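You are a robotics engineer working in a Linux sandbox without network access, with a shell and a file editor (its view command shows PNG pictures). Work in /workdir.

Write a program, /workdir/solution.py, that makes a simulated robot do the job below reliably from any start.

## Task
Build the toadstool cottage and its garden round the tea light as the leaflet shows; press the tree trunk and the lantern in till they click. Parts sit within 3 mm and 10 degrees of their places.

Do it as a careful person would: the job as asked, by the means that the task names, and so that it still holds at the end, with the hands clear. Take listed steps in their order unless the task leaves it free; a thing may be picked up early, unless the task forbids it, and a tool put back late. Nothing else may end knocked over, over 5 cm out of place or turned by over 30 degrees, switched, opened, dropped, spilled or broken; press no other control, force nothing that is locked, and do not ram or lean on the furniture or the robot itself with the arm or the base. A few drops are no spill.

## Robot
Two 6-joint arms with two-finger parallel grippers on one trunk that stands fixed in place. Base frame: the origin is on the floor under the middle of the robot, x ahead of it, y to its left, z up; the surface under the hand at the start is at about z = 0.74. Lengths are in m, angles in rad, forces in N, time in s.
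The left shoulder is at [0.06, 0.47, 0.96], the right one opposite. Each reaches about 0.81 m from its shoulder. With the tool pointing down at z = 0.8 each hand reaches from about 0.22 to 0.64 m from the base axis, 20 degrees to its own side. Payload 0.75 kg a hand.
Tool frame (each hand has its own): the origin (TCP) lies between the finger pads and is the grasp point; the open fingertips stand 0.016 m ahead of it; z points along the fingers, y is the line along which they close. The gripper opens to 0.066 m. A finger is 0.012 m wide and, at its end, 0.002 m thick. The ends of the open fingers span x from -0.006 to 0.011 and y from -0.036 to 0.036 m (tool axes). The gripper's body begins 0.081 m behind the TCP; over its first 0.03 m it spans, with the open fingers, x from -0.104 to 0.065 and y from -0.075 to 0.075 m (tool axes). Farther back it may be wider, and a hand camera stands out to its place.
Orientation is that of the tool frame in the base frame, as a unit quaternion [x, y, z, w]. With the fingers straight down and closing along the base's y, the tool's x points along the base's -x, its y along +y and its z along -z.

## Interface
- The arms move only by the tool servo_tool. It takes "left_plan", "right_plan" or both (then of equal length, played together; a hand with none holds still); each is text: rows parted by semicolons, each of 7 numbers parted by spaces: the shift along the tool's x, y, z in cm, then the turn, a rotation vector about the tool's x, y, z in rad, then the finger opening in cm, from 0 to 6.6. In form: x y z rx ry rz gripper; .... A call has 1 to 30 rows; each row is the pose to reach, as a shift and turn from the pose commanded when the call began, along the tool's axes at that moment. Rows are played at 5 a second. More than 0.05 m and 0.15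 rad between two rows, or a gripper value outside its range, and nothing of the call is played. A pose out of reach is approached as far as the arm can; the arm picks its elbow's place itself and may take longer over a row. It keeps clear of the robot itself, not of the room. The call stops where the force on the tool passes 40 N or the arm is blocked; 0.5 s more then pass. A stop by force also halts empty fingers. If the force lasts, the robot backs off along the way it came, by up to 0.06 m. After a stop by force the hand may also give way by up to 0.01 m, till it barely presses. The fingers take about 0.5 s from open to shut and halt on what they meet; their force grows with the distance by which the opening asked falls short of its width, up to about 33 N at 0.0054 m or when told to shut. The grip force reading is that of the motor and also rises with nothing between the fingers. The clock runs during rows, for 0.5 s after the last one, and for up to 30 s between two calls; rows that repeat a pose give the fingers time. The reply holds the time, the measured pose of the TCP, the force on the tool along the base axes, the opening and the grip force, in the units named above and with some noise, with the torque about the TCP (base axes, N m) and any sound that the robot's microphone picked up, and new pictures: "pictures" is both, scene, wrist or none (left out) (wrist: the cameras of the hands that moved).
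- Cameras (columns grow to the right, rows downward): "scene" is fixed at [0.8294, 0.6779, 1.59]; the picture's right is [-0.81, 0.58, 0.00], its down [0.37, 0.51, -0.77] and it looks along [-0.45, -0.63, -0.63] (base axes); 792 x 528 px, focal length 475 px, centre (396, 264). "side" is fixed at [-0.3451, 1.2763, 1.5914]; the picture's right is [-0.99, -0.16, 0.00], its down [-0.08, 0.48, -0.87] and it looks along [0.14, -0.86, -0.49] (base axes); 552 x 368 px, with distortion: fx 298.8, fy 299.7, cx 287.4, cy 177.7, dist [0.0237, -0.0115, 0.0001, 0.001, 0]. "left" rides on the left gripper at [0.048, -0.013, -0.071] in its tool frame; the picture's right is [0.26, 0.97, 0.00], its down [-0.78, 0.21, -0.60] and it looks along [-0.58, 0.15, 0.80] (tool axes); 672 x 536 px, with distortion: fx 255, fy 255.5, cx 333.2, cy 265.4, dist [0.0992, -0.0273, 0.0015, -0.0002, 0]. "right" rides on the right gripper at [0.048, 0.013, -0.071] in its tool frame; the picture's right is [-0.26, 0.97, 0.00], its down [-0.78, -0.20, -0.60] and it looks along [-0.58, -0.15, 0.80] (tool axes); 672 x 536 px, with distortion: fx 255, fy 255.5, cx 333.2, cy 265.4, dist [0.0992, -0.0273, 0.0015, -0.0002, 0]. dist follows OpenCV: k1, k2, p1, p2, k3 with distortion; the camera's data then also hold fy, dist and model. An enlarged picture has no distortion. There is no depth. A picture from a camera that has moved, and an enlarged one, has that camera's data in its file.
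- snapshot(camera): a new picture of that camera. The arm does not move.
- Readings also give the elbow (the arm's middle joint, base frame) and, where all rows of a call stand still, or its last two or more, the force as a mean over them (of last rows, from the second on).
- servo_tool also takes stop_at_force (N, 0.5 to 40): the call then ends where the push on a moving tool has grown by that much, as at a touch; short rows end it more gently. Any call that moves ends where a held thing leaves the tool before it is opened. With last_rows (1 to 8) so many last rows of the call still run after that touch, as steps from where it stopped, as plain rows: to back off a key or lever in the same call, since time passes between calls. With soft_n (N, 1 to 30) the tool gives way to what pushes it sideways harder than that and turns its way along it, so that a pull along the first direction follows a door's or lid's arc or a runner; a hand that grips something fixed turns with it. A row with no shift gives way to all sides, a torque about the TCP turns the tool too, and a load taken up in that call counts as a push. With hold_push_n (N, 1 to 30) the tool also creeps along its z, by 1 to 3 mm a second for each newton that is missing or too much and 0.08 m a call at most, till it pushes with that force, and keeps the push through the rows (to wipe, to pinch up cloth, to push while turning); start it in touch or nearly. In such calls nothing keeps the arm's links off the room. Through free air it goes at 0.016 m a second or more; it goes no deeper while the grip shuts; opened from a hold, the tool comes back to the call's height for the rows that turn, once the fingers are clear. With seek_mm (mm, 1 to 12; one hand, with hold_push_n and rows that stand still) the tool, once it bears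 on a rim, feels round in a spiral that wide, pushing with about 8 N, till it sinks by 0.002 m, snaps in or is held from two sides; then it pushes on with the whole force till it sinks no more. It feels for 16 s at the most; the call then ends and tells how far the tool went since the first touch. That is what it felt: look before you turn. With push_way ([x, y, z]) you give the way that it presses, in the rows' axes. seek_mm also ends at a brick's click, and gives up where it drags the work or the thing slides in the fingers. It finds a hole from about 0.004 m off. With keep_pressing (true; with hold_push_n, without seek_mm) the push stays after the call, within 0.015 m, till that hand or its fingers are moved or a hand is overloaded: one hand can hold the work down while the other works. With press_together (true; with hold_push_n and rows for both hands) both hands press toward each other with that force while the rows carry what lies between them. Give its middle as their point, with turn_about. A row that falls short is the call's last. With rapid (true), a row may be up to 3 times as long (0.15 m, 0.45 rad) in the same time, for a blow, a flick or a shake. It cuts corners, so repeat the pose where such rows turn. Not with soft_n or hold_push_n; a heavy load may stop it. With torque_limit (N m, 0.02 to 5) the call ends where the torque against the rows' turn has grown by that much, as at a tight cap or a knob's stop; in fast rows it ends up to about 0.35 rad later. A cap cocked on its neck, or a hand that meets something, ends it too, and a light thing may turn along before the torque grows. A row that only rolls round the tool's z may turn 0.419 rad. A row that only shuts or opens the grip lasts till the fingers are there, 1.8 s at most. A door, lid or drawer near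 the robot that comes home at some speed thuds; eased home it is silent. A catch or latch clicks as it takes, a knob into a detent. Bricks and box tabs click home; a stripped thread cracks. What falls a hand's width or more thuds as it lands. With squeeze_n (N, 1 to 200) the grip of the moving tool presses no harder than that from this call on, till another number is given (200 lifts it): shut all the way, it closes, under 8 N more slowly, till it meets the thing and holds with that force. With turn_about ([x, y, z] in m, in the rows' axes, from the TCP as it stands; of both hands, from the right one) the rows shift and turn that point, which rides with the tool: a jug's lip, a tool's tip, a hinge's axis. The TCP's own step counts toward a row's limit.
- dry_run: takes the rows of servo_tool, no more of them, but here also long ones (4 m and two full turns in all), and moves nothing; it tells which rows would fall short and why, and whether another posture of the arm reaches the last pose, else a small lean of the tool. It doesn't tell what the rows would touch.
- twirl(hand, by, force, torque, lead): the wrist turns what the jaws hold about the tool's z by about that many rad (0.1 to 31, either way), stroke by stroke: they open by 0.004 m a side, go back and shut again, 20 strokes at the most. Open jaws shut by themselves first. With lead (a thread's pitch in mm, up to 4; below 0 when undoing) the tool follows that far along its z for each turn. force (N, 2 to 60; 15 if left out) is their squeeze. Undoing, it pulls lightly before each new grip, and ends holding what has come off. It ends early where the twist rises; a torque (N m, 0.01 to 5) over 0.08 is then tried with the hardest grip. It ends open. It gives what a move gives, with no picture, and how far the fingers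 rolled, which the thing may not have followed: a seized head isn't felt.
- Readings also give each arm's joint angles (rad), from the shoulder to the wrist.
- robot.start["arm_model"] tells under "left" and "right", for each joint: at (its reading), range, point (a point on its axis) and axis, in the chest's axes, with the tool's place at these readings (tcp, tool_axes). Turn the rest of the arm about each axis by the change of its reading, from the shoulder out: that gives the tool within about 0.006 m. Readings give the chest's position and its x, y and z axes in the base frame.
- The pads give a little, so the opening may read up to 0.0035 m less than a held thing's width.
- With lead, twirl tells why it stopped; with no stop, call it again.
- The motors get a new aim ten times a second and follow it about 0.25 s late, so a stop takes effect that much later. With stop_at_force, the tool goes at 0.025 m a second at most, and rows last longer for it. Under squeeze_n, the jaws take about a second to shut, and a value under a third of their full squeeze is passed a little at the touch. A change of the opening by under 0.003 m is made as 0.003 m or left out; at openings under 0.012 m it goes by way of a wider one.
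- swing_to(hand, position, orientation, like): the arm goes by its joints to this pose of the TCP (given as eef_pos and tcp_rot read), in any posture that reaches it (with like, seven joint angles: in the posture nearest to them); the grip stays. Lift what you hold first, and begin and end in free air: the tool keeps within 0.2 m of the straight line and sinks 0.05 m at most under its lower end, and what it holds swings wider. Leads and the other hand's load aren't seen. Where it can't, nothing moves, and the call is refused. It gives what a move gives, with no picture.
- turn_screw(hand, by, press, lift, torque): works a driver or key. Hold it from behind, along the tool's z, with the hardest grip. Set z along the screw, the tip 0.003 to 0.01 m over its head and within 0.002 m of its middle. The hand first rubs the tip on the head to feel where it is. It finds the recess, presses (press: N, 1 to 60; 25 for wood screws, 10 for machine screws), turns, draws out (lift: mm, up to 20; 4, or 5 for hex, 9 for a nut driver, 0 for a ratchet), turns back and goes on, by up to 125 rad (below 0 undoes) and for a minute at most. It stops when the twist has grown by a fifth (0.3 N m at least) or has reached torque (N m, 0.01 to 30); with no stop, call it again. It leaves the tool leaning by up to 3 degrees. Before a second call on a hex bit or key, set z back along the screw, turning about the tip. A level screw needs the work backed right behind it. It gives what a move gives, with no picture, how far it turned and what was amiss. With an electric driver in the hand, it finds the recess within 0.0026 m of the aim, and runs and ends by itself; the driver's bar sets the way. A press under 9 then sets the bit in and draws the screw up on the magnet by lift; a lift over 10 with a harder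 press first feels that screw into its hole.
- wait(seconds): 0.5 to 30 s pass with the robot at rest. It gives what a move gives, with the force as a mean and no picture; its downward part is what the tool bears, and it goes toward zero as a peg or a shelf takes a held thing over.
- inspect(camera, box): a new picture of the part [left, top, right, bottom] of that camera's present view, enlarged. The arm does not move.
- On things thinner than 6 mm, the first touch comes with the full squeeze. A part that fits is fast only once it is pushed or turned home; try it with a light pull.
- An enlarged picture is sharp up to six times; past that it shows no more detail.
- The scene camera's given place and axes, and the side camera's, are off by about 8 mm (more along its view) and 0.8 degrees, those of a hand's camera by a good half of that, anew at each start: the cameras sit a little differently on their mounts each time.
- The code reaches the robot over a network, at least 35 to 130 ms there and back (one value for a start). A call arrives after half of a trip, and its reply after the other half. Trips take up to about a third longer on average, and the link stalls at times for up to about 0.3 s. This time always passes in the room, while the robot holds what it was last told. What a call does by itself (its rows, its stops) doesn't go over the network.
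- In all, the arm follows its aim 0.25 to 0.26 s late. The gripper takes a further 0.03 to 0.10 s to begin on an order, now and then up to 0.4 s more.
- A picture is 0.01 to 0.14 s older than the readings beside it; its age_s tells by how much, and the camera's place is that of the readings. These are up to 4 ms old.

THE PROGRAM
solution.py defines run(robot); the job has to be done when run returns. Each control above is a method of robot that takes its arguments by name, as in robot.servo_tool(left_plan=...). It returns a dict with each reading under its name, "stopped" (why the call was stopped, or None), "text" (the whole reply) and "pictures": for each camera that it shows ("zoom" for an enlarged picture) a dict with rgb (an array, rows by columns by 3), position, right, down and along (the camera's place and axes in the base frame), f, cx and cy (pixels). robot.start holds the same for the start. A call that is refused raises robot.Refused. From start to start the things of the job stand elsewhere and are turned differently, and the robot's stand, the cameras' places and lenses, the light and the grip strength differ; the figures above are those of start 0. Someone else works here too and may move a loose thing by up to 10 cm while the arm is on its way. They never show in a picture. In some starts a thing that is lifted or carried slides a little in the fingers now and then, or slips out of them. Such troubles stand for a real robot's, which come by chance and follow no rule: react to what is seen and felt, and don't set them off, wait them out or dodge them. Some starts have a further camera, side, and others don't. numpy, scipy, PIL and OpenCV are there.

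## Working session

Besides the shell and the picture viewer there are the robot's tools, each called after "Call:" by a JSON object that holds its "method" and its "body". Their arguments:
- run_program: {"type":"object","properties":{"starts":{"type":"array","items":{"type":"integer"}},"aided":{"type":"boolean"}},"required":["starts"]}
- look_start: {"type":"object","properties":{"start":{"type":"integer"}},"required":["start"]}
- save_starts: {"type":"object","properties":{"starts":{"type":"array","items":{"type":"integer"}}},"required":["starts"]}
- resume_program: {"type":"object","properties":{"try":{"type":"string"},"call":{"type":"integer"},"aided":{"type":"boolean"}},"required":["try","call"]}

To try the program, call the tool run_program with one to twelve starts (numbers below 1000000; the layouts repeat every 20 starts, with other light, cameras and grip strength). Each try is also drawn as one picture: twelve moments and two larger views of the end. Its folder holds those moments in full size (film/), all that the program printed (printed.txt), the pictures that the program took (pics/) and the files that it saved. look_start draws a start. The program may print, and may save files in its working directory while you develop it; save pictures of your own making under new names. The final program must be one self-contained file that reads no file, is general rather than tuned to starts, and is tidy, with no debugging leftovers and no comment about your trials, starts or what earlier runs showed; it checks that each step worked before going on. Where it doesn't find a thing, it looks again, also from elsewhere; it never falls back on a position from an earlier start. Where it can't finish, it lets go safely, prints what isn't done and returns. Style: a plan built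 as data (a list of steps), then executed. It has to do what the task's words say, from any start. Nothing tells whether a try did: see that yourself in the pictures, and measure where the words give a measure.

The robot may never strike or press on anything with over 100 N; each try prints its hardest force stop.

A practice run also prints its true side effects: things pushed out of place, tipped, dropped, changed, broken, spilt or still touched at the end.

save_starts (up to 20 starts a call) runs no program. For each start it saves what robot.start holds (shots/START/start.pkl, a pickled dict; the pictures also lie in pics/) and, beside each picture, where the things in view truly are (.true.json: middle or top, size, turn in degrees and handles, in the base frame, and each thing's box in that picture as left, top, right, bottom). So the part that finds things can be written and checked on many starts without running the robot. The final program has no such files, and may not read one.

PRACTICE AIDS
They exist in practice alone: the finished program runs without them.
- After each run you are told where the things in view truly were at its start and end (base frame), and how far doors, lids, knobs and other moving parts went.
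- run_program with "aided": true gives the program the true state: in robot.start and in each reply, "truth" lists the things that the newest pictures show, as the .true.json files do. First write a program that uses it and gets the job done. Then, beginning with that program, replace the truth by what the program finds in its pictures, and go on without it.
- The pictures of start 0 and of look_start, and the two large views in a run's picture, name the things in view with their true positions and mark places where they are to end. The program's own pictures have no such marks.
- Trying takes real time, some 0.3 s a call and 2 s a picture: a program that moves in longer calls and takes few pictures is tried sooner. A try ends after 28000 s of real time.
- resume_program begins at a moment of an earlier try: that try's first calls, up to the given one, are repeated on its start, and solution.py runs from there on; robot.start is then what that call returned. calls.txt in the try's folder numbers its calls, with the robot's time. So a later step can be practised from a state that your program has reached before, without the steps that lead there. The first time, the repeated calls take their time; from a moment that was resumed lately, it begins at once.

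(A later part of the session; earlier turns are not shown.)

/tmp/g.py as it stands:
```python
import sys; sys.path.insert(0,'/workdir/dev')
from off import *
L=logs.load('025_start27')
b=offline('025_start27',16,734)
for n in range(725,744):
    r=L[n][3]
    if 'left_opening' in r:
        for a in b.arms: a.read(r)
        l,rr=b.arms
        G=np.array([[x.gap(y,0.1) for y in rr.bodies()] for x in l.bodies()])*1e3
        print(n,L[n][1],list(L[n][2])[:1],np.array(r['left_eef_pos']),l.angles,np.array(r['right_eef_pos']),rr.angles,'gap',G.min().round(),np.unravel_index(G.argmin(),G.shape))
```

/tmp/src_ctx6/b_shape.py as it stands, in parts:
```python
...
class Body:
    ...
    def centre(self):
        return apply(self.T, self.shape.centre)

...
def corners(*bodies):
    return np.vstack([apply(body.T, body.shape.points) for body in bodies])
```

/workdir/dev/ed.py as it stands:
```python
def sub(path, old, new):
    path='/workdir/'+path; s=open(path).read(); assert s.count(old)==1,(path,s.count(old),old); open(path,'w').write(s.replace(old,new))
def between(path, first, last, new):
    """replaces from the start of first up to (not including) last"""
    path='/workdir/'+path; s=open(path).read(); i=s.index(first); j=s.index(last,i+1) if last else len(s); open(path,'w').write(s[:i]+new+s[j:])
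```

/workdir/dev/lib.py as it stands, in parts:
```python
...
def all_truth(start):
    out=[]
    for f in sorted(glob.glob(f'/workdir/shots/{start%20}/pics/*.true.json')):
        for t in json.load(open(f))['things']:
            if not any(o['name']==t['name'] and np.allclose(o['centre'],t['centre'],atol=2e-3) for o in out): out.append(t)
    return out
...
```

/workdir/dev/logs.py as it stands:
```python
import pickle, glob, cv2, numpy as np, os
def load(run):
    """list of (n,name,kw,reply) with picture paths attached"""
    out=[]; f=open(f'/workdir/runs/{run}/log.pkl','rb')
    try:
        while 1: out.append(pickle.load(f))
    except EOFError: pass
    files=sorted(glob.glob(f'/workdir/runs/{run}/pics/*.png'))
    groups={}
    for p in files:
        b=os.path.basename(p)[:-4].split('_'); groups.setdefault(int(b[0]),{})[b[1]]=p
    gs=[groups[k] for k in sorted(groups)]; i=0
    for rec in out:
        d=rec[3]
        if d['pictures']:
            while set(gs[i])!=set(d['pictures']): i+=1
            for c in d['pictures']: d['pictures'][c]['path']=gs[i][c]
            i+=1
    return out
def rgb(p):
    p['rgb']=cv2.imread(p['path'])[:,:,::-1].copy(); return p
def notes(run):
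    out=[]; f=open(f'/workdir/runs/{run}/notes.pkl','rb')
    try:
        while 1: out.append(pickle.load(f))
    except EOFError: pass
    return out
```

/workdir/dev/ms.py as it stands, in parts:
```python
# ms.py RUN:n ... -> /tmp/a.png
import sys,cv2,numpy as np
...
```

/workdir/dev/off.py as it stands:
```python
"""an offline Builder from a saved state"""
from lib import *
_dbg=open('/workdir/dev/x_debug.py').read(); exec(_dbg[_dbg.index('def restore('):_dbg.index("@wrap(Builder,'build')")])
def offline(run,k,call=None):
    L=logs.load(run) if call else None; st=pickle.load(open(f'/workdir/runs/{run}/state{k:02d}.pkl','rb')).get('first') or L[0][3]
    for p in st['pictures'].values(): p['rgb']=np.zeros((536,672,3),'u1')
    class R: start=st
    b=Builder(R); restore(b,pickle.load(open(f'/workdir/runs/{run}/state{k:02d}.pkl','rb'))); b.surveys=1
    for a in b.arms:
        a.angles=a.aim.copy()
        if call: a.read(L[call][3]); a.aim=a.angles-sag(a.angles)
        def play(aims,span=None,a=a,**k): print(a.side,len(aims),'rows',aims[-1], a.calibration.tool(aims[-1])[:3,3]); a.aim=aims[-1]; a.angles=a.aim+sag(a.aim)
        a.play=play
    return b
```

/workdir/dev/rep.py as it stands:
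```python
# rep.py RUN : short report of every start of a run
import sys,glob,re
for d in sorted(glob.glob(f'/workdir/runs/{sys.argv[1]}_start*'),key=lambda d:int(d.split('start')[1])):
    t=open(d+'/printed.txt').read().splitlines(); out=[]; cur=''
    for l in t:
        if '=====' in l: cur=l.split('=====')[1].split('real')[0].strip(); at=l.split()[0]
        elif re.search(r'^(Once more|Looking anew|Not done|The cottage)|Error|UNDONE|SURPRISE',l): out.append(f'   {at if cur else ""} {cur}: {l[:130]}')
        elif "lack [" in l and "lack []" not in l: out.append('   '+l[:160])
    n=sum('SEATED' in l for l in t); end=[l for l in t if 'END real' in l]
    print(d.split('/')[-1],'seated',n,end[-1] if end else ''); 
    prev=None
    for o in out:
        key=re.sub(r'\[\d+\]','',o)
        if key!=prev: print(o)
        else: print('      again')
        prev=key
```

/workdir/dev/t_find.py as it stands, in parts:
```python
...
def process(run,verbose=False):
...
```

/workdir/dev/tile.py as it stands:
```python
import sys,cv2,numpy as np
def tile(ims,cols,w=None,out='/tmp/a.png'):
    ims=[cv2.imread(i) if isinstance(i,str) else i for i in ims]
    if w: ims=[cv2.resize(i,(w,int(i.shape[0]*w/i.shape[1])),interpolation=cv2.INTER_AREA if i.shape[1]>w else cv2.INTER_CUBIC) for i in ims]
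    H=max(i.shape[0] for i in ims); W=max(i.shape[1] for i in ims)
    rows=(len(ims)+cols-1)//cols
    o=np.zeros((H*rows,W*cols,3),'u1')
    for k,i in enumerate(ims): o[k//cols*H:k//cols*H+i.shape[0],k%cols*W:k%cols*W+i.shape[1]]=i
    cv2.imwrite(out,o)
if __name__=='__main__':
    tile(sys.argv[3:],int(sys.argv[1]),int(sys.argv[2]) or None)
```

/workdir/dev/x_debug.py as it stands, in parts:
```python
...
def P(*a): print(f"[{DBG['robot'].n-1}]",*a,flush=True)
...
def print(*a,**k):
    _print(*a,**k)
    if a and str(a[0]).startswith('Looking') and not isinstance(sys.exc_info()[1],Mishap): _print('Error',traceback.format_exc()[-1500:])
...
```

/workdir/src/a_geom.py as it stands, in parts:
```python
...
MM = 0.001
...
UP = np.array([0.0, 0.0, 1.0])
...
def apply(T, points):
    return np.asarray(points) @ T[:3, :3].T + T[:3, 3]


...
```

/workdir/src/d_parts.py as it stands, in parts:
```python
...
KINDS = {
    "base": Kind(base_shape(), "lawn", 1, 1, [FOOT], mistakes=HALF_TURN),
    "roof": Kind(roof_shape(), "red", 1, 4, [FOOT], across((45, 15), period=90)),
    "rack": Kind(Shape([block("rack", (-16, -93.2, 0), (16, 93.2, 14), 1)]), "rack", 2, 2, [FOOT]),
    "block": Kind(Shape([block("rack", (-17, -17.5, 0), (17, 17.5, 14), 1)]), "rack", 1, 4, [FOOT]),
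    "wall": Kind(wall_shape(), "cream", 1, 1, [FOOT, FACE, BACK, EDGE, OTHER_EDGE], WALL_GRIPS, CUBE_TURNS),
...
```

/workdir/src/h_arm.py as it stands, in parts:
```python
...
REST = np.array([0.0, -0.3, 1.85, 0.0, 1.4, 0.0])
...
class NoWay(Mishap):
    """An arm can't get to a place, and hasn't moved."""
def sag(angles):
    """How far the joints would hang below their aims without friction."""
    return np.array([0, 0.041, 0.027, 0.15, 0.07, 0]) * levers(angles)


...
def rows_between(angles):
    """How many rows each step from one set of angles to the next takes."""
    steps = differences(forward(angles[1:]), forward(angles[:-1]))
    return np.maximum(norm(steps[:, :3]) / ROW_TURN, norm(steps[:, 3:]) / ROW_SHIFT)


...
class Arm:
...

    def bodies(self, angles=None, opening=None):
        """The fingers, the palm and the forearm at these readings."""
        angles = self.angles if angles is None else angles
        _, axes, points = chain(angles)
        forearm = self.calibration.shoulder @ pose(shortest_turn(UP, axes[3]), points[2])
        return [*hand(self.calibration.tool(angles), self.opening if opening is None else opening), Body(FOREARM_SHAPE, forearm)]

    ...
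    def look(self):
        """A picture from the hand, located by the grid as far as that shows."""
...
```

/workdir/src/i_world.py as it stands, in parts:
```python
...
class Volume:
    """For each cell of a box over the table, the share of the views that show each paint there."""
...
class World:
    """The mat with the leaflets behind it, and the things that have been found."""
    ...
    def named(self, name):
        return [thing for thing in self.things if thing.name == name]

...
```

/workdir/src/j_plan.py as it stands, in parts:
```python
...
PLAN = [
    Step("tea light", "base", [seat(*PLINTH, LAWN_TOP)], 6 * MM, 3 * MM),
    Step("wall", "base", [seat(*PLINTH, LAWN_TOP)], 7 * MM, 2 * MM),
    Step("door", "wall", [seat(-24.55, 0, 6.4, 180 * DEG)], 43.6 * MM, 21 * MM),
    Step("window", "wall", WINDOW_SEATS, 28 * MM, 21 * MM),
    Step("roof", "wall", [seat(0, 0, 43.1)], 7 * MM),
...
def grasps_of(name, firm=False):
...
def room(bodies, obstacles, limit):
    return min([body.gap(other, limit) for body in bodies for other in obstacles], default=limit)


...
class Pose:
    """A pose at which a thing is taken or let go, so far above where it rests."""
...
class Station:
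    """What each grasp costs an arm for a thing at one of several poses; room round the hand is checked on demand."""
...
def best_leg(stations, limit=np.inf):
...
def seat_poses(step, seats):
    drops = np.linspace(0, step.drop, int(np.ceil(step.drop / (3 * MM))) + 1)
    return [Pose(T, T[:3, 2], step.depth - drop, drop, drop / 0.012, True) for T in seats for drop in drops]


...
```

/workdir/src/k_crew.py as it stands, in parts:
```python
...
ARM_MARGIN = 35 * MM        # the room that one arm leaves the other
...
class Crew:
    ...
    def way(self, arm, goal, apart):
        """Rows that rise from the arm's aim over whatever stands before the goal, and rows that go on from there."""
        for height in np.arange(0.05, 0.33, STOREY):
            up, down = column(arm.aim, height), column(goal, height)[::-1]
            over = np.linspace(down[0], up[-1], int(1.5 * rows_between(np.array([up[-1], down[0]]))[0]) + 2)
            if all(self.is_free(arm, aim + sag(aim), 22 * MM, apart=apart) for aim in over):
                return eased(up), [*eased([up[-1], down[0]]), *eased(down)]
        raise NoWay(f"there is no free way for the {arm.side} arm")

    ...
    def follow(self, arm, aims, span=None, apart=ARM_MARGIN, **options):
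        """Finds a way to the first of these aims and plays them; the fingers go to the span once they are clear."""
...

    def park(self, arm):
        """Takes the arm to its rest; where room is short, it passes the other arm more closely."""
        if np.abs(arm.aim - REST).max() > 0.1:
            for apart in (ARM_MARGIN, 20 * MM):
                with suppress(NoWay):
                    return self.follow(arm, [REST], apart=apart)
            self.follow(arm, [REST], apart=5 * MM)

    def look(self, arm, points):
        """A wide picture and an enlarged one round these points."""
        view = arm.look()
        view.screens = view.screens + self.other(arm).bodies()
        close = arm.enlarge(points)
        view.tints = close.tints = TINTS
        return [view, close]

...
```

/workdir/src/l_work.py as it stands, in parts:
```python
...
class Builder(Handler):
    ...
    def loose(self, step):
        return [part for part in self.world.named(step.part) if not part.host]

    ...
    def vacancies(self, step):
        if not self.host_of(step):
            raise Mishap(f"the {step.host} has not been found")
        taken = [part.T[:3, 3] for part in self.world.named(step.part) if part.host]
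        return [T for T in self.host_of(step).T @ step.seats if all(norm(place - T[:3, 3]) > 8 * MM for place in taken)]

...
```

```bash
cd /workdir; sed -i "s/16,734/16,733/" /tmp/g.py; dev/py /tmp/g.py; sed -n 1,172p src/f_kinematics.py | head -90
```

```text
726 servo_tool ['right_plan'] [0.43 0.12 0.8 ] [-0.85  0.52  2.02  2.14  0.27  0.66] [0.43 0.04 0.92] [ 0.85  0.72  1.06  0.4   0.91 -1.77] gap 41.0 (np.int64(2), np.int64(1))
728 servo_tool ['left_plan'] [0.43 0.12 0.8 ] [-0.85  0.53  2.01  2.17  0.28  0.62] [0.43 0.04 0.92] [ 0.85  0.72  1.06  0.4   0.9  -1.77] gap 41.0 (np.int64(2), np.int64(1))
730 servo_tool ['right_plan'] [0.43 0.12 0.8 ] [-0.85  0.53  2.01  2.18  0.28  0.62] [0.43 0.04 0.92] [ 0.85  0.72  1.06  0.4   0.9  -1.77] gap 41.0 (np.int64(2), np.int64(0))
732 servo_tool ['left_plan'] [0.43 0.12 0.8 ] [-0.85  0.54  2.01  2.16  0.28  0.65] [0.43 0.04 0.92] [ 0.85  0.72  1.06  0.4   0.9  -1.77] gap 41.0 (np.int64(2), np.int64(1))
733 servo_tool ['left_plan'] [0.43 0.12 0.82] [-0.85  0.47  2.02  1.95  0.25  0.85] [0.43 0.04 0.92] [ 0.85  0.72  1.06  0.4   0.9  -1.77] gap 38.0 (np.int64(0), np.int64(0))
735 servo_tool ['right_plan'] [0.42 0.12 0.82] [-0.85  0.47  2.02  1.95  0.25  0.85] [0.43 0.04 0.92] [ 0.85  0.72  1.06  0.4   0.9  -1.77] gap 38.0 (np.int64(0), np.int64(0))
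737 servo_tool ['left_plan'] [0.44 0.11 0.95] [-0.84  0.21  2.04  1.97  0.24  0.85] [0.43 0.05 0.93] [ 0.85  0.71  1.05  0.41  0.9  -1.78] gap 1.0 (np.int64(0), np.int64(1))
738 servo_tool ['left_plan'] [0.44 0.11 0.95] [-0.85  0.21  2.04  1.96  0.24  0.86] [0.43 0.05 0.93] [ 0.85  0.71  1.05  0.41  0.9  -1.78] gap 1.0 (np.int64(0), np.int64(1))
739 swing_to ['hand'] [0.44 0.11 0.95] [-0.84  0.21  2.04  1.98  0.24  0.84] [0.43 0.05 0.93] [ 0.85  0.71  1.05  0.41  0.9  -1.78] gap 1.0 (np.int64(0), np.int64(1))
740 servo_tool ['left_plan'] [0.44 0.12 0.97] [-0.84  0.16  2.05  1.97  0.24  0.88] [0.43 0.05 0.95] [ 0.86  0.69  1.03  0.42  0.89 -1.79] gap 1.0 (np.int64(0), np.int64(1))
741 servo_tool ['left_plan'] [0.44 0.12 0.97] [-0.84  0.16  2.05  1.97  0.24  0.88] [0.43 0.05 0.95] [ 0.86  0.69  1.03  0.42  0.89 -1.79] gap 1.0 (np.int64(0), np.int64(1))
742 swing_to ['hand'] [0.44 0.12 0.97] [-0.84  0.16  2.05  1.95  0.24  0.89] [0.43 0.05 0.95] [ 0.86  0.69  1.03  0.42  0.89 -1.79] gap 1.0 (np.int64(0), np.int64(1))
743 servo_tool ['left_plan'] [0.39 0.48 1.06] [-0.08 -0.25  1.88  0.18  1.29  0.08] [0.43 0.05 0.96] [ 0.86  0.68  1.03  0.42  0.9  -1.79] gap 100.0 (np.int64(0), np.int64(0))

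# ---------------------------------------------------------------- kinematics
# An arm's six angles: waist, shoulder, elbow, forearm roll, wrist pitch, wrist roll.

UPPER_ARM, FOREARM, HAND = np.array([0.0595, 0.0, 0.3]), 0.3, 0.1998
LOWEST = np.array([-3.054, -1.815, 0.035, -3.054, -1.833, -3.054])
HIGHEST = np.array([3.054, 1.222, 3.107, 3.054, 2.199, 3.054])
READING_NOISE = np.array([0.3, 0.3, 0.3, 0.5, 0.5, 1.0]) * 0.001


def spin(axis, angles):
    """Rotations about y (axis 1) or z (axis 2) for an array of angles."""
    i, j = (2, 0) if axis == 1 else (0, 1)
    R = np.zeros(np.shape(angles) + (3, 3))
    R[..., axis, axis] = 1
    R[..., i, i] = R[..., j, j] = np.cos(angles)
    R[..., j, i] = np.sin(angles)
    R[..., i, j] = -R[..., j, i]
    return R


def chain(angles):
    """The tool's pose from the shoulder, and each joint's axis and a point on it."""
    frames, R = [], np.eye(3)
    for k, axis in enumerate((2, 1, 1, 2, 1, 2)):
        R = R @ spin(axis, angles[..., k])
        frames.append(R)
    elbow = frames[1] @ UPPER_ARM
    wrist = elbow + FOREARM * frames[2][..., 2]
    T = np.zeros(angles.shape[:-1] + (4, 4))
    T[..., :3, :3], T[..., :3, 3], T[..., 3, 3] = R, wrist + HAND * R[..., 2], 1
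    axes = np.stack([frame[..., axis] for frame, axis in zip(frames, (2, 1, 1, 2, 1, 2))], -2)
    return T, axes, np.stack([0 * elbow, 0 * elbow, elbow, wrist, wrist, wrist], -2)


def forward(angles):
    return chain(angles)[0]


def backward(T):
    """The angles that give the tool this pose from the shoulder, elbow up; nan where it is out of reach."""
    wrist = T[..., :3, 3] - HAND * T[..., :3, 2]
    upper, crook = norm(UPPER_ARM), np.arctan2(UPPER_ARM[0], UPPER_ARM[2])
    cosine = (norm(wrist) ** 2 - upper ** 2 - FOREARM ** 2) / (2 * upper * FOREARM)
    bend = np.arccos(np.where(np.abs(cosine) <= 1, cosine, np.nan))
    waist = np.arctan2(wrist[..., 1], wrist[..., 0])
    shoulder = (np.arctan2(norm(wrist[..., :2]), wrist[..., 2]) - crook
                - np.arctan2(FOREARM * np.sin(bend), upper + FOREARM * np.cos(bend)))
    M = np.swapaxes(spin(2, waist) @ spin(1, shoulder + bend + crook), -1, -2) @ T[..., :3, :3]
    return np.stack([waist, shoulder, bend + crook, np.arctan2(M[..., 1, 2], M[..., 0, 2]),
                     np.arccos(np.clip(M[..., 2, 2], -1, 1)), np.arctan2(M[..., 2, 1], -M[..., 2, 0])], -1)


def levers(angles):
    """The lever of the hand's weight about each joint."""
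    T, axes, points = chain(angles)
    weight = T[..., :3, 3] - 0.1 * T[..., :3, 2]
    return -np.cross(axes, weight[..., None, :] - points)[..., 2]


def differences(T, T0):
    turns = T[..., :3, :3] @ np.swapaxes(T0[..., :3, :3], -1, -2)
    vectors = Rotation.from_matrix(turns.reshape(-1, 3, 3)).as_rotvec().reshape(turns.shape[:-1])
    return np.concatenate([vectors, T[..., :3, 3] - T0[..., :3, 3]], -1)


@dataclass
class Sighting:
    """A camera's pose as the grid gave it, with the arm's readings."""
    angles: np.ndarray
    T: np.ndarray
    information: np.ndarray
    placed: bool = False    # whether it is known in which cell of the grid it lies


class Calibration:
    """Learns from located pictures where an arm's tool and camera truly are at given readings.

    Parameters: steps of the shoulder's pose and of the camera's mount, offsets of the joints, their sag under weight.
    """
    DOUBT = np.r_[0.02, 0.02, 0.06, 0.02, 0.02, 0.02, [0.008] * 3, 0.005, 0.005, 0.008, 1e-4, [0.05] * 5, [0.01] * 4]

    def __init__(self, shoulder, mount):
        self.given = pose(p=shoulder), mount
        self.values = np.zeros(len(self.DOUBT))
        self.covariance = np.diag(self.DOUBT ** 2)
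        self.samples = []

    @property
    def shoulder(self):
```

```bash
cd /workdir; cat > /tmp/e.py <<'E'
import sys; sys.path.insert(0,'/workdir/dev')
from ed import *
sub('src/k_crew.py','''            over = np.linspace(down[0], up[-1], int(1.5 * rows_between(np.array([up[-1], down[0]]))[0]) + 2)
''','''            if any(room(arm.bodies(aim + sag(aim)), self.other(arm).bodies(), apart) < apart for aim in up[1:][-2:] + down[:2]):
                break
            over = np.linspace(down[0], up[-1], int(1.5 * rows_between(np.array([up[-1], down[0]]))[0]) + 2)
''')
sub('src/k_crew.py','for aim in up[1:][-2:] + down[:2]):','for aim in up[1:] + down):')
between('src/k_crew.py','    def park(self, arm):','    def look(self, arm, points):','''    def park(self, arm):
        """Takes the arm to its rest; where room is short, the other arm goes first, or they pass more closely."""
        other = self.other(arm)
        for apart, mover in product((ARM_MARGIN, 22 * MM, 10 * MM), [arm] if other.held else [arm, other, arm]):
            if not (arm.rests or mover.rests):
                with suppress(NoWay):
                    self.follow(mover, [REST], apart=apart)
        if not arm.rests:
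            raise NoWay(f"the {arm.side} arm has no way to its rest")

''')
sub('src/h_arm.py','''    def bodies(self, angles=None, opening=None):''','''    @property
    def rests(self):
        return np.abs(self.aim - REST).max() < 0.1

    def bodies(self, angles=None, opening=None):''')
E
dev/py /tmp/e.py; cat > /tmp/g.py <<'E'
import sys; sys.path.insert(0,'/workdir/dev')
from off import *
b=offline('025_start27',16,735)
t=time.time(); b.park(b.arms[0]); print(time.time()-t)
E
dev/py /tmp/g.py; grep -n "park(" src/*.py
```

```text
right 21 rows [ 0.   -0.3   1.85  0.    1.4   0.  ] [ 0.37 -0.47  0.33]
left 34 rows [ 0.   -0.3   1.85  0.    1.4   0.  ] [0.37 0.47 0.32]
0.3639099597930908
src/k_crew.py:101:    def park(self, arm):
src/k_crew.py:182:        self.park(arm)
src/l_work.py:43:        self.park(self.other(arm))
src/l_work.py:94:        self.park(self.other(arm))
src/l_work.py:160:        crew.park(crew.other(arm))
src/l_work.py:368:                self.park(arm)
```

```bash
cd /workdir; dev/py dev/rep.py 025 | cut -c1-200; grep -E "PICK|PLACE|=====|SURVEY|Looking|Once|SURPRISE" runs/025_start26/printed.txt | tail -32 | cut -c1-200
```

```text
025_start25 seated 17 [999] END real 2906
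   [658] 13 small tier: Once more, as the small tier has shifted in the fingers.
      again
   [658] 13 small tier: Looking anew, as the small tier can't be put there as it is held.
   [923] 16 lantern: The cottage and its garden are built.
025_start26 seated 9 [598] END real 2196
   [418] 9 spot: Looking anew, as there is no way to take the spot to its place.
      again
      again
      again
      again
      again
      again
      again
   [598] 9 spot:  RuntimeError('too many rounds')
025_start27 seated 16 [971] END real 3105
   [736] 16 lantern: Looking anew, as the left arm was stopped: stopped in row 9 (left hand): the arm was blocked (hand on the other arm); the commande
   [736] 16 lantern: Looking anew, as the left arm was stopped: stopped in row 7 (left hand): the arm was blocked (hand on the other arm); the commande
   [771] 16 lantern: Looking anew, as the right arm was stopped: stopped in row 4 (right hand): the held thing left the tool; the commanded pose is now
   [771] 16 lantern: Looking anew, as the base has not been found again.
      again
      again
      again
      again
      again
   [771] 16 lantern:  RuntimeError('too many rounds')
025_start29 seated 17 [1009] END real 3013
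   [286] 6 spot: [289] SURPRISE the spot lies otherwise than it seemed
   [434] 9 spot: Looking anew, as the spot can't be put there as it is held.
   [628] 12 medium tier: Once more, as the medium tier has shifted in the fingers.
   [833] 15 fence: Looking anew, as the fence can't be put there as it is held.
   [937] 16 lantern: The cottage and its garden are built.
025_start30 seated 17 [950] END real 2845
   [651] 13 small tier: Looking anew, as the small tier can't be put there as it is held.
   [799] 15 fence: [825] SURPRISE the fence lies otherwise than it seemed
      again
   [865] 16 lantern: The cottage and its garden are built.
025_start32 seated 17 [1194] END real 4031
   [264] 5 roof: Looking anew, as the roof is not where it was expected.
   [823] 16 lantern: Looking anew, as the left arm was stopped: stopped in row 5 (left hand): the held thing left the tool; the commanded pose is now t
   [897] 16 lantern: Looking anew, as the right arm was stopped: stopped in row 3 (right hand): the held thing left the tool; the commanded pose is now
      again
   [1014] 16 lantern: Looking anew, as the right arm was stopped: stopped in row 5 (right hand): the held thing left the tool; the commanded pose is now
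   [1068] 16 lantern: Looking anew, as the right arm was stopped: stopped in row 4 (right hand): the held thing left the tool; the commanded pose is now
   [1123] 16 lantern: The cottage and its garden are built.
025_start34 seated 17 [923] END real 2704
   [123] 2 door: Once more, as the door has shifted in the fingers.
   [829] 16 lantern: The cottage and its garden are built.
025_start35 seated 17 [971] END real 3044
   [792] 16 lantern: Looking anew, as there is no way to take the lantern to its place.
      again
      again
   [871] 16 lantern: The cottage and its garden are built.
025_start36 seated 16 [1269] END real 3902
   [270] 5 roof: Looking anew, as the base is not where it was expected.
   [662] 13 small tier: Once more, as the small tier has shifted in the fingers.
   [856] 16 lantern: Looking anew, as the right arm was stopped: stopped in row 5 (right hand): the held thing left the tool; the commanded pose is now
   [937] 16 lantern: Looking anew, as the right arm was stopped: stopped in row 4 (right hand): the held thing left the tool; the commanded pose is now
   [996] 16 lantern: Looking anew, as the right arm was stopped: stopped in row 5 (right hand): the held thing left the tool; the commanded pose is now
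   [1070] 16 lantern: Looking anew, as the right arm was stopped: stopped in row 3 (right hand): the held thing left the tool; the commanded pose is now
   [1128] 16 lantern: Looking anew, as the right arm was stopped: stopped in row 4 (right hand): the held thing left the tool; the commanded pose is now
      again
      again
   [1243] 16 lantern:  RuntimeError('too many rounds')
025_start37 seated 17 [872] END real 2928
   [799] 16 lantern: The cottage and its garden are built.
025_start38 seated 11 [743] END real 2624
   [185] 4 window: Once more, as the window has shifted in the fingers.
   [483] 11 large tier: Looking anew, as the right arm was stopped: stopped in row 12 (right hand): the held thing left the tool; the commanded pose is no
   [552] 11 large tier: [572] SURPRISE the large tier lies otherwise than it seemed
   [552] 11 large tier: Looking anew, as there is no way to take the large tier to its place.
      again
      again
      again
      again
      again
      again
   [743] 11 large tier:  RuntimeError('too many rounds')
025_start39 seated 17 [1361] END real 4132
   [412] 8 spot: Looking anew, as the spot is not where it was expected.
   [500] 9 spot: Once more, as the spot has shifted in the fingers.
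      again
      again
   [500] 9 spot: Looking anew, as the spot has shifted in the fingers.
   [1054] 15 fence: Looking anew, as the fence can't be put there as it is held.
   [1099] 15 fence: [1101] SURPRISE the fence lies otherwise than it seemed
   [1285] SURVEY new: [] lack ['spot'] moved [('rack', 2.7)]
   [1285] 16 spot: Looking anew, as the spot has not been found.
   [1310] SURVEY new: [] lack ['spot'] moved [('rack', 2.7), ('small tier', 1.6)]
   [1310] 16 spot: Looking anew, as the spot has not been found.
   [1335] SURVEY new: [] lack ['spot'] moved [('rack', 2.0), ('small tier', 1.5)]
   [1335] 16 spot: Looking anew, as the spot has not been found.
   [1361] SURVEY new: [] lack ['spot'] moved [('rack', 2.0)]
   [1361] 16 spot: Looking anew, as the spot has not been found.
   [1361] 16 spot:  RuntimeError('too many rounds')
[304] ===== 6 spot real 1049 clock 672.7
[304] PICK spot left [513.03 328.09  10.02] tilt 8 w 16.6 open 27.6 q [-0.3   0.61  1.67  0.05  0.76  0.14]
[315] PLACE spot [542.16  36.51  79.47] tilt 36 drop 0 open 27.6 q [-0.57  0.89  0.98 -0.56  1.    1.11]
[333] ===== 7 spot real 1122 clock 724.3
[333] PICK spot left [353.05 274.95  10.21] tilt 6 w 16.6 open 27.6 q [-0.58  0.44  2.    0.04  0.84  0.02]
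[349] PLACE spot [520.92  13.67  79.71] tilt 35 drop 3 open 27.9 q [-0.96  0.9   0.96  0.65  1.03  1.95]
[376] ===== 8 spot real 1224 clock 805.2
[376] PICK spot right [ 649.   -105.26    1.08] tilt 36 w 16.6 open 27.6 q [ 0.61  1.08  0.89 -0.26  0.55  0.43]
[390] PLACE spot [542.8   -8.33  79.68] tilt 38 drop 3 open 27.9 q [ 0.86  0.83  1.08 -0.48  0.67  1.68]
[418] ===== 9 spot real 1344 clock 895.2
Looking anew, as there is no way to take the spot to its place.
[446] SURVEY new: [] lack [] moved []
[446] ===== 9 spot real 1466 clock 1007.5
Looking anew, as there is no way to take the spot to its place.
[471] SURVEY new: [] lack [] moved []
[471] ===== 9 spot real 1587 clock 1106.5
Looking anew, as there is no way to take the spot to its place.
[496] SURVEY new: [] lack [] moved [('block', 2.3)]
[496] ===== 9 spot real 1704 clock 1209.3
Looking anew, as there is no way to take the spot to its place.
[522] SURVEY new: [] lack [] moved []
[522] ===== 9 spot real 1826 clock 1317.8
Looking anew, as there is no way to take the spot to its place.
[547] SURVEY new: [] lack [] moved []
[547] ===== 9 spot real 1928 clock 1418.5
Looking anew, as there is no way to take the spot to its place.
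[573] SURVEY new: [] lack [] moved []
[573] ===== 9 spot real 2036 clock 1518.9
Looking anew, as there is no way to take the spot to its place.
[598] SURVEY new: [] lack [] moved [('spot', 1.8)]
[598] ===== 9 spot real 2150 clock 1620.9
Looking anew, as there is no way to take the spot to its place.
```

```bash
cd /workdir; cat > dev/top.py <<'E'
"""top view of a world"""
from off import *
def top(W,extra=(),path='/tmp/a.png',centre=(0.47,0.0),scale=1100):
    im=np.full((560,1000,3),255,'u1')
    f=lambda P:np.int32(np.c_[500-(P[:,1]-centre[1])*scale,280-(P[:,0]-centre[0])*scale])
    cv2.polylines(im,[cv2.convexHull(f(corners(W.slab)))],True,(150,150,150))
    for b in W.leaflets: cv2.polylines(im,[cv2.convexHull(f(corners(b)))],True,(200,150,150))
    for t in W.things:
        for p in t.shape.pieces: cv2.polylines(im,[cv2.convexHull(f(apply(t.T,p.points*MM)))],True,(0,0,0) if t.host or t.name=='base' else (0,120,0))
        if not t.host: cv2.putText(im,t.name,tuple(f(t.centre[None])[0]+(8,-8)),0,0.4,(0,0,255))
    for t in extra:
        for p in t.shape.pieces: cv2.polylines(im,[cv2.convexHull(f(apply(t.T,p.points*MM)))],True,(255,0,0))
    cv2.imwrite(path,im)
E
cat > /tmp/g.py <<'E'
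import sys; sys.path.insert(0,'/workdir/dev')
from top import *
b=offline('025_start26',9); W=b.world; top(W)
step=PLAN[5]; part=b.loose(step)[0]; poses=seat_poses(step,b.vacancies(step)); print(part.T, poses[0].T, W.named('base')[0].T)
for lee in (0,0.5,0.9):
  for a in b.arms:
    print(lee,a.side,[round(best_leg([Station(W,a,part,grasps_of('spot'),p,lee)]).cost,1) for p in ([Pose(part.T,UP)],poses)])
E
dev/py /tmp/g.py
```

```text
[[ 0.48 -0.02  0.88  0.62]
 [ 0.03  1.    0.01 -0.22]
 [-0.88  0.02  0.48 -0.01]
 [ 0.    0.    0.    1.  ]] [[ 0.88 -0.03  0.47  0.56]
 [ 0.02  1.    0.02  0.01]
 [-0.47 -0.    0.88  0.08]
 [ 0.    0.    0.    1.  ]] [[ 1.   -0.   -0.    0.53]
 [ 0.    1.   -0.   -0.01]
 [ 0.    0.    1.   -0.  ]
 [ 0.    0.    0.    1.  ]]
0 left [inf, np.float64(1.8)]
0 right [inf, np.float64(3.6)]
0.5 left [inf, np.float64(1.8)]
0.5 right [inf, np.float64(2.9)]
0.9 left [inf, np.float64(1.8)]
0.9 right [inf, np.float64(2.9)]
```

View /tmp/a.png

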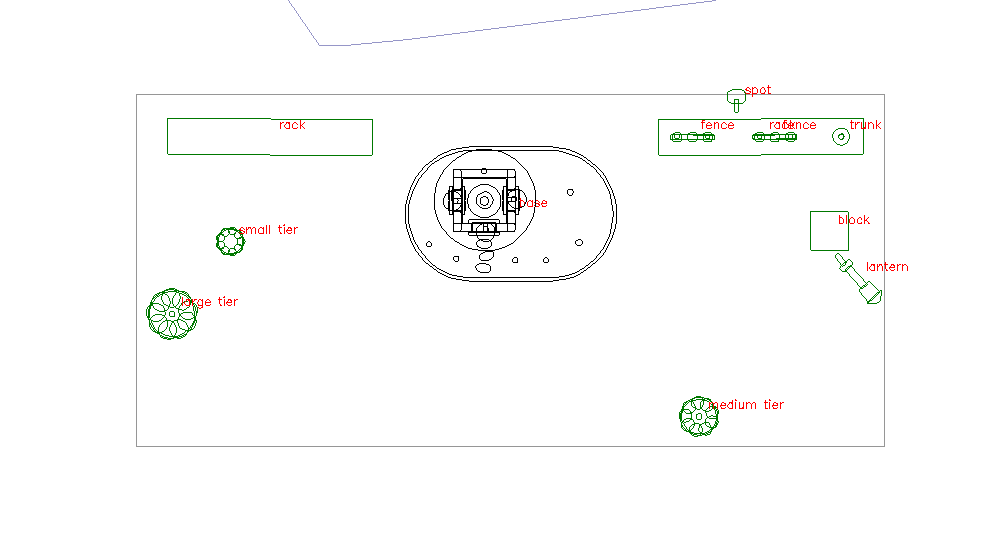

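```bash
cd /workdir; cat > /tmp/g.py <<'E'
import sys; sys.path.insert(0,'/workdir/dev')
from top import *
b=offline('025_start26',9); W=b.world; print(W.mat)
for t in W.things: print(t.name,(t.centre*1e3).round(),t.T[:3,2].round(2), 'low %.1f'%(corners(t)[:,2].min()*1e3))
for t in all_truth(26):
    if 'spot' in t['name'] or 'base' in t['name']: print(t)
E
dev/py /tmp/g.py; ls runs/025_start26 | grep -v "^m[0-9]"
```

```text
[[ 0.32 -0.35]
 [ 0.64  0.33]]
base [530. -10.  13.] [-0. -0.  1.] low -0.2
rack [600. 209.   7.] [-0.02  0.    1.  ] low -0.5
rack [ 600. -237.    7.] [-0.06 -0.    1.  ] low -1.7
block [ 515. -300.    9.] [0.04 0.09 1.  ] low -0.1
large tier [439. 298.   8.] [-0.  0.  1.] low -0.0
medium tier [ 346. -181.    8.] [ 0. -0.  1.] low 0.0
small tier [505. 245.  12.] [-0.  0.  1.] low -0.1
lantern [ 472. -325.    7.] [-0.75 -0.66  0.05] low -0.6
trunk [ 600. -310.   39.] [-0.  0.  1.] low 2.7
fence [ 600. -250.   22.] [-0.03  0.01  1.  ] low 4.0
fence [ 600. -175.   22.] [-0.03 -0.    1.  ] low 4.2
spot [ 632. -215.   -6.] [0.88 0.01 0.48] low -11.9
tea light [542.  14.  36.] [-0. -0.  1.] low 19.9
wall [542.  15.  45.] [-0.  0.  1.] low 20.0
door [517.  15.  44.] [-0.  0.  1.] low 26.4
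window [542. -10.  52.] [-0.  0.  1.] low 42.2
window [542.  39.  52.] [-0.  0.  1.] low 42.0
roof [543.  14.  88.] [0. 0. 1.] low 63.0
spot [542.  40.  88.] [-0.01  0.47  0.88] low 79.0
spot [516.  13.  88.] [-0.47 -0.01  0.88] low 79.1
spot [543. -13.  89.] [ 0.02 -0.47  0.89] low 79.2
{'name': 'white roof spot', 'centre': [0.348, 0.285, 0.759], 'size': [0.017, 0.017, 0.02], 'yaw': 98.0, 'tilt': 0, 'foot_top_z': [0.749, 0.769], 'box': [347, 147, 359, 160]}
{'name': 'white roof spot', 'centre': [0.508, 0.338, 0.759], 'size': [0.017, 0.017, 0.02], 'yaw': -18.0, 'tilt': 0, 'foot_top_z': [0.749, 0.769], 'box': [347, 251, 357, 261]}
{'name': 'white roof spot', 'centre': [0.644, -0.095, 0.75], 'size': [0.017, 0.017, 0.02], 'yaw': 95.0, 'tilt': 0, 'foot_top_z': [0.74, 0.76]}
{'name': 'white roof spot', 'centre': [0.425, 0.074, 0.759], 'size': [0.017, 0.017, 0.02], 'yaw': -118.0, 'tilt': 0, 'foot_top_z': [0.749, 0.769], 'box': [187, 153, 201, 167]}
calls.txt
film
film.png
log.pkl
notes.pkl
pics
printed.txt
solution.py
state00.pkl
state01.pkl
state02.pkl
state03.pkl
state04.pkl
state05.pkl
state06.pkl
state07.pkl
state08.pkl
state09.pkl
```

```bash
cd /workdir; cat dev/t_find.py; cat dev/par; head -5 runs/025_start26/printed.txt | cut -c1-300
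```

```text
from lib import *
import io,contextlib
def process(run,verbose=False):
    start=int(run.split('start')[1]); t0=time.time(); f=f'/tmp/sv_{run}.pkl'
    arms,V=survey_views(run); t1=time.time(); out=io.StringIO()
    with contextlib.redirect_stdout(out):
        B={}
        for s in V: w=World(); w.find('base',1,Volume(V[s],[[0.35,-0.25],[0.7,0.2]],0.025),V[s]); B[s]=w.things
        if not all(B.values()): sys.stderr.write(out.getvalue())
        d=B['left'][0].T[:3,3]-B['right'][0].T[:3,3]; cells=np.round(d/CELL)*CELL*(1,1,0); arms['right'].calibration.shift(cells)
        for v in V['right']: arms['right'].locate(v)
        views=V['left']+V['right']; t2=time.time(); vol=Volume(views,WORKSPACE); mat=vol.mat(); t3=time.time()
        stand=vol.leaflets(mat[1,0]+0.01); [(vol.erase(b,0),vol.erase(b,0.04,0.5)) for b in stand]; w=World(mat,stand); vol.erase(w.slab,-MM)
        for name,kind in KINDS.items(): w.find(name,kind.count,vol,views)
        things=w.things
    if verbose: print(out.getvalue())
    o=origin(start)-things[0].T[:3,3]*(1,1,0); msg=[]
    for t in all_truth(start):
        if t['name'] not in KIND: continue
        k,T=truth_pose(t,o); c=np.array(t['centre'])-o; m=[x for x in things if x.name==k]
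        if not m: msg.append(k+' MISSING'); continue
        x=min(m,key=lambda x:norm(x.centre-c)); e=norm(x.centre-c)*1e3; tilt=angle_between(x.T[:3,2],UP)/DEG
        per=360/KINDS[k].turns; yaw=(difference(x.T,T)[2]/DEG+per/2)%per-per/2 if per>50 and tilt<5 else 0
        if e>2 or abs(tilt-t['tilt'])>4 or abs(yaw)>3: msg.append(f"{k} e={e:.1f} tilt {tilt:.0f}/{t['tilt']} yaw {yaw:.0f}")
    sc={}
    for x in things: sc.setdefault(x.name,[]).append(fit_body(x.shape,x.T,best_views(views,x.centre,7,w.screens(x.centre,[x])),certainty(0.01,1e-3),(0.8,),w.screens(x.centre,[x])).score)
    print(run,'placed',sum(bool(v.sighting and v.sighting.placed) for v in views),'tie',(d-cells)*1e3,'mat',(mat.mean(0)-things[0].T[:2,3])*1e3,len(stand),'t %.0f %.0f %.0f %.0f'%(t1-t0,t2-t1,t3-t2,time.time()-t3),msg)
    print('    ',' '.join(k[:6]+':'+','.join('%.2f'%s for s in v) for k,v in sc.items()),'LACK' ,[k for k in KINDS if len(sc.get(k,[]))<KINDS[k].count])
    pickle.dump(dict(things=[(x.name,x.T) for x in things],mat=mat,stand=[b.shape.points for b in stand],cal={s:(a.calibration.given,a.calibration.values) for s,a in arms.items()},cells=cells),open(f'/workdir/dev/w_{start%20}.pkl','wb'))
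    return things,views,vol
if __name__=='__main__':
    for r in sys.argv[2:]: process(r,sys.argv[1]=='v')
#!/bin/bash
# par script mode runs... : two processes
s=$1; m=$2; shift 2; a=(); b=(); i=0
for r in "$@"; do if ((i++%2)); then b+=($r); else a+=($r); fi; done
/workdir/dev/py $s $m "${a[@]}" > /tmp/o1 2>&1 & /workdir/dev/py $s $m "${b[@]}" > /tmp/o2 2>&1; wait; cat /tmp/o1 /tmp/o2
[32] CONFIRM []
[32] SURVEY new: 21 lack [] moved []
[32] ===== 0 tea light real 265 clock 89.8
[32] PICK tea light left [307.98 251.96  11.48] tilt 3 w 30.0 open 41.0 q [-0.68  0.35  2.2  -0.05  0.63  2.46]
[34]   m1 tea light s=0.71 n=396 d(  0.0   0.1  -0.4)mm ( -0.3   0.2  -0.2)deg doubt 0.29
```

```bash
cd /workdir; cat > /tmp/g.py <<'E'
import sys; sys.path.insert(0,'/workdir/dev')
import t_find; from t_find import *
import lib
old=World.recognise
def rec(s,kind,place,volume,views):
    f=old(s,kind,place,volume,views)
    if kind is KINDS['spot'] or kind is KINDS['fence']: sys.stderr.write('%s %s -> %.2f n=%d %s\n'%(kind.count,(place*1e3).round(),f.score,f.count,(apply(f.T,kind.shape.centre)*1e3).round()))
    return f
World.recognise=rec
oldp=Volume.peaks
def pk(s,paint,size):
    r=oldp(s,paint,size)
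    if paint=='white': sys.stderr.write(str((np.array(r[:14])*1e3).round().tolist())+'\n')
    return r
Volume.peaks=pk
things,views,vol=process('025_start26')
pickle.dump((views,vol),open('/tmp/v26.pkl','wb')) if 0 else 0
E
cp dev/w_6.pkl /tmp/; dev/py /tmp/g.py
```

```text
025_start26 placed 24 tie [ 0.05 -0.45 -0.01] mat [-50.89  -0.01] 1 t 6 4 2 17 ['spot e=224.5 tilt 1/0 yaw 0']
     base:0.68 roof:0.90 rack:0.81,0.84 block:0.59 wall:0.67 tea li:0.66 large :0.87 medium:0.76 small :0.82 window:0.56,0.52 door:0.81 lanter:0.63 trunk:0.81 fence:0.75,0.67 spot:0.69,0.68,0.65,0.58 LACK [][[599.0, -250.0, 30.0], [599.0, -175.0, 30.0], [698.0, -214.0, 33.0], [692.0, -151.0, 33.0], [641.0, -220.0, -6.0], [683.0, -88.0, 30.0], [671.0, 5.0, 33.0], [659.0, 2.0, 54.0], [431.0, 65.0, 12.0], [665.0, 74.0, 36.0], [668.0, 62.0, 33.0], [515.0, 329.0, 12.0], [626.0, -217.0, 9.0], [692.0, 77.0, 6.0]]
2 [ 599. -250.   30.] -> 0.75 n=207 [ 600. -250.   22.]
2 [ 599. -175.   30.] -> 0.68 n=199 [ 600. -175.   22.]
[[353.0, 275.0, 9.0], [515.0, 329.0, 12.0], [650.0, -103.0, 6.0], [431.0, 65.0, 12.0], [701.0, -223.0, 30.0], [644.0, -214.0, -6.0], [668.0, 8.0, 39.0], [677.0, -16.0, 30.0], [689.0, -115.0, 30.0], [587.0, -181.0, 42.0], [629.0, -214.0, 6.0], [659.0, 14.0, 54.0], [683.0, -88.0, 30.0], [692.0, -148.0, 33.0]]
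4 [353. 275.   9.] -> 0.66 n=111 [353. 275.  10.]
4 [515. 329.  12.] -> 0.68 n=102 [513. 328.  10.]
4 [ 650. -103.    6.] -> 0.69 n=97 [ 649. -105.    1.]
4 [431.  65.  12.] -> 0.48 n=93 [430.  64.  10.]
4 [ 701. -223.   30.] -> 0.16 n=92 [ 701. -233.   33.]
4 [ 644. -214.   -6.] -> 0.55 n=10 [ 632. -215.   -6.]
```

```bash
cd /workdir; grep -h "CONFIRM" runs/025_start39/printed.txt | tail -5 | cut -c1-600; grep -h "CONFIRM" runs/025_start{25,29,30,34,35,37}/printed.txt | grep lantern | cut -c1-520;  grep -E "PICK|PLACE|=====|SURVEY|Looking|Once|SURPRISE|height|FAILED" runs/025_start38/printed.txt | awk '/===== 11/{f=1} f' | head -32 | cut -c1-200
```

```text
[1099] CONFIRM ['fence 0.29/92 1.8', 'fence 0.54/116 0.6', 'small tier 0.79/152 1.1', 'medium tier 0.00/0 0.0', 'large tier 0.00/0 0.0', 'spot 0.64/67 0.9', 'spot 0.76/63 0.8', 'spot 0.75/84 1.0', 'spot 0.74/74 1.2', 'window 0.00/0 0.0', 'window 0.34/18 0.8', 'door 0.55/37 1.5', 'tea light 0.00/0 0.0']
[1285] CONFIRM ['lantern 0.63/177 0.5', 'fence 0.65/140 0.5', 'fence 0.65/144 0.8', 'small tier 0.72/164 1.3', 'medium tier 0.00/0 0.0', 'large tier 0.00/0 0.0', 'spot 0.30/95 3.3', 'spot 0.61/90 1.6', 'spot 0.48/71 1.9', 'spot 0.58/87 2.0', 'window 0.00/0 0.0', 'window 0.00/0 0.0', 'door 0.65/59 1.0', 'tea light 0.00/0 0.0']
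[1310] CONFIRM ['lantern 0.70/177 1.2', 'fence 0.58/122 0.5', 'fence 0.58/107 0.9', 'small tier 0.76/146 1.0', 'medium tier 0.00/0 0.0', 'large tier 0.00/0 0.0', 'spot 0.78/73 0.5', 'spot 0.81/81 0.8', 'spot 0.70/87 0.7', 'window 0.00/0 0.0', 'window 0.09/11 0.1', 'door 0.57/38 1.2', 'tea light 0.00/0 0.0']
[1335] CONFIRM ['lantern 0.71/152 0.6', 'fence 0.68/110 0.9', 'fence 0.62/91 1.3', 'small tier 0.80/165 0.9', 'medium tier 0.00/0 0.0', 'large tier 0.00/0 0.0', 'spot 0.67/68 1.4', 'spot 0.76/82 1.7', 'spot 0.73/83 1.8', 'window 0.00/0 0.0', 'window 0.00/0 0.0', 'door 0.53/41 0.2', 'tea light 0.00/0 0.0']
[1361] CONFIRM ['lantern 0.78/229 0.5', 'fence 0.67/135 0.8', 'fence 0.55/125 0.3', 'small tier 0.80/199 1.0', 'medium tier 0.00/0 0.0', 'large tier 0.00/0 0.0', 'spot 0.67/89 0.5', 'spot 0.72/126 0.7', 'spot 0.68/113 0.7', 'window 0.00/0 0.0', 'window 0.00/0 0.0', 'door 0.42/18 0.6', 'tea light 0.00/0 0.0']
[999] CONFIRM ['lantern 0.70/203 0.4', 'fence 0.73/149 0.9', 'fence 0.60/160 0.6', 'small tier 0.77/186 1.2', 'medium tier 0.00/0 0.0', 'large tier 0.00/0 0.0', 'spot 0.62/90 0.9', 'spot 0.71/84 1.2', 'spot 0.76/111 0.2', 'spot 0.72/104 0.6', 'window 0.00/0 0.0', 'window 0.00/0 0.0', 'door 0.62/41 0.6', 'tea light 0.00/0 0.0']
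[1009] CONFIRM ['lantern 0.72/193 0.6', 'fence 0.64/137 0.7', 'fence 0.66/166 0.8', 'small tier 0.74/128 0.9', 'medium tier 0.00/0 0.0', 'large tier 0.00/0 0.0', 'spot 0.42/54 0.8', 'spot 0.69/54 1.5', 'spot 0.67/59 0.8', 'spot 0.69/71 1.0', 'window 0.00/0 0.0', 'window 0.00/0 0.0', 'door 0.60/96 0.5', 'tea light 0.00/0 0.0']
[950] CONFIRM ['lantern 0.68/176 0.8', 'fence 0.66/99 1.4', 'fence 0.54/94 1.3', 'small tier 0.74/168 0.6', 'medium tier 0.00/0 0.0', 'large tier 0.00/0 0.0', 'spot 0.74/67 1.4', 'spot 0.49/49 0.9', 'spot 0.69/81 1.4', 'spot 0.66/76 1.5', 'window 0.06/12 0.4', 'window 0.00/0 0.0', 'door 0.66/21 0.6', 'tea light 0.00/0 0.0']
[923] CONFIRM ['lantern 0.82/161 0.8', 'fence 0.67/92 1.0', 'fence 0.57/92 1.0', 'small tier 0.76/189 1.3', 'medium tier 0.00/0 0.0', 'large tier 0.00/0 0.0', 'spot 0.63/81 1.2', 'spot 0.76/65 2.0', 'spot 0.62/67 1.5', 'spot 0.75/59 1.5', 'window 0.00/0 0.0', 'window 0.00/0 0.0', 'door 0.51/20 0.2', 'tea light 0.00/0 0.0']
[971] CONFIRM ['lantern 0.69/210 0.5', 'fence 0.70/207 1.4', 'fence 0.64/179 0.4', 'small tier 0.75/172 0.9', 'medium tier 0.00/0 0.0', 'large tier 0.00/0 0.0', 'spot 0.64/67 2.7', 'spot 0.66/83 2.1', 'spot 0.69/88 2.2', 'spot 0.68/89 1.9', 'window 0.00/0 0.0', 'window 0.00/0 0.0', 'door 0.68/52 1.8', 'tea light 0.00/0 0.0']
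[872] CONFIRM ['lantern 0.72/195 1.0', 'fence 0.68/142 0.8', 'fence 0.52/97 1.3', 'small tier 0.70/153 0.7', 'medium tier 0.00/0 0.0', 'large tier 0.00/0 0.0', 'spot 0.45/66 1.7', 'spot 0.68/78 2.2', 'spot 0.74/89 1.6', 'spot 0.70/98 1.9', 'window 0.02/12 0.1', 'window 0.00/0 0.0', 'door 0.51/43 1.0', 'tea light 0.00/0 0.0']
[483] ===== 11 large tier real 1543 clock 1022.2
[483] PICK large tier left [416.41 226.89   7.92] tilt 8 w 46.0 open 57.0 q [-0.56  0.55  1.83 -0.01  0.63  0.  ]
[497] PLACE large tier [365.55  30.     0.  ] tilt 7 drop 0 open 56.1 q [-0.92  0.81  1.31 -0.03  0.92  0.09]
[502] PICK large tier right [364.78  29.6    7.91] tilt 22 w 46.0 open 57.0 q [1.02 0.86 1.26 0.02 0.61 0.01]
[516] PLACE large tier [530.13 -64.18  39.86] tilt 22 drop 0 open 56.1 q [ 0.7   0.92  1.    0.07  0.82 -0.15]
[521]     height 47.8 aside 1.26 turn 0.8
Looking anew, as the right arm was stopped: stopped in row 12 (right hand): the held thing left the tool; the commanded pose is now the measured one.
[552] SURVEY new: [('large tier', [579.0, -49.0, 16.0])] lack [] moved []
[552] ===== 11 large tier real 1753 clock 1216.0
[552] PICK large tier right [578.97 -49.46  16.42] tilt 36 w 46.0 open 57.0 q [0.59 1.1  0.83 0.49 0.7  0.15]
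[563] PLACE large tier [ 454.75 -162.84   17.92] tilt 47 drop 0 open 56.6 q [ 0.37  0.92  1.34  0.89  1.16 -2.14]
[569] PICK large tier right [ 457.24 -163.55   10.62] tilt 1 w 46.0 open 57.0 q [ 0.67  0.81  1.28  0.    1.04 -1.4 ]
[572] SURPRISE the large tier lies otherwise than it seemed
[572] PICK large tier right [ 459.12 -165.33    7.66] tilt 15 w 46.0 open 57.0 q [ 0.65  0.67  1.59  0.02  0.59 -0.02]
[583] PLACE large tier [ 458.16 -163.75   17.92] tilt 7 drop 0 open 56.2 q [0.66 0.9  1.11 0.   1.23 0.2 ]
Looking anew, as there is no way to take the large tier to its place.
[615] SURVEY new: [] lack [] moved [('large tier', 4.9)]
[615] ===== 11 large tier real 2031 clock 1440.1
Looking anew, as there is no way to take the large tier to its place.
[641] SURVEY new: [] lack [] moved [('large tier', 2.7)]
[641] ===== 11 large tier real 2145 clock 1545.3
Looking anew, as there is no way to take the large tier to its place.
[667] SURVEY new: [] lack [] moved [('rack', 2.1)]
[667] ===== 11 large tier real 2264 clock 1650.5
Looking anew, as there is no way to take the large tier to its place.
[693] SURVEY new: [] lack [] moved []
[693] ===== 11 large tier real 2369 clock 1754.2
Looking anew, as there is no way to take the large tier to its place.
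[718] SURVEY new: [] lack [] moved [('block', 1.8)]
[718] ===== 11 large tier real 2480 clock 1861.6
Looking anew, as there is no way to take the large tier to its place.
[743] SURVEY new: [] lack [] moved [('block', 1.9)]
```

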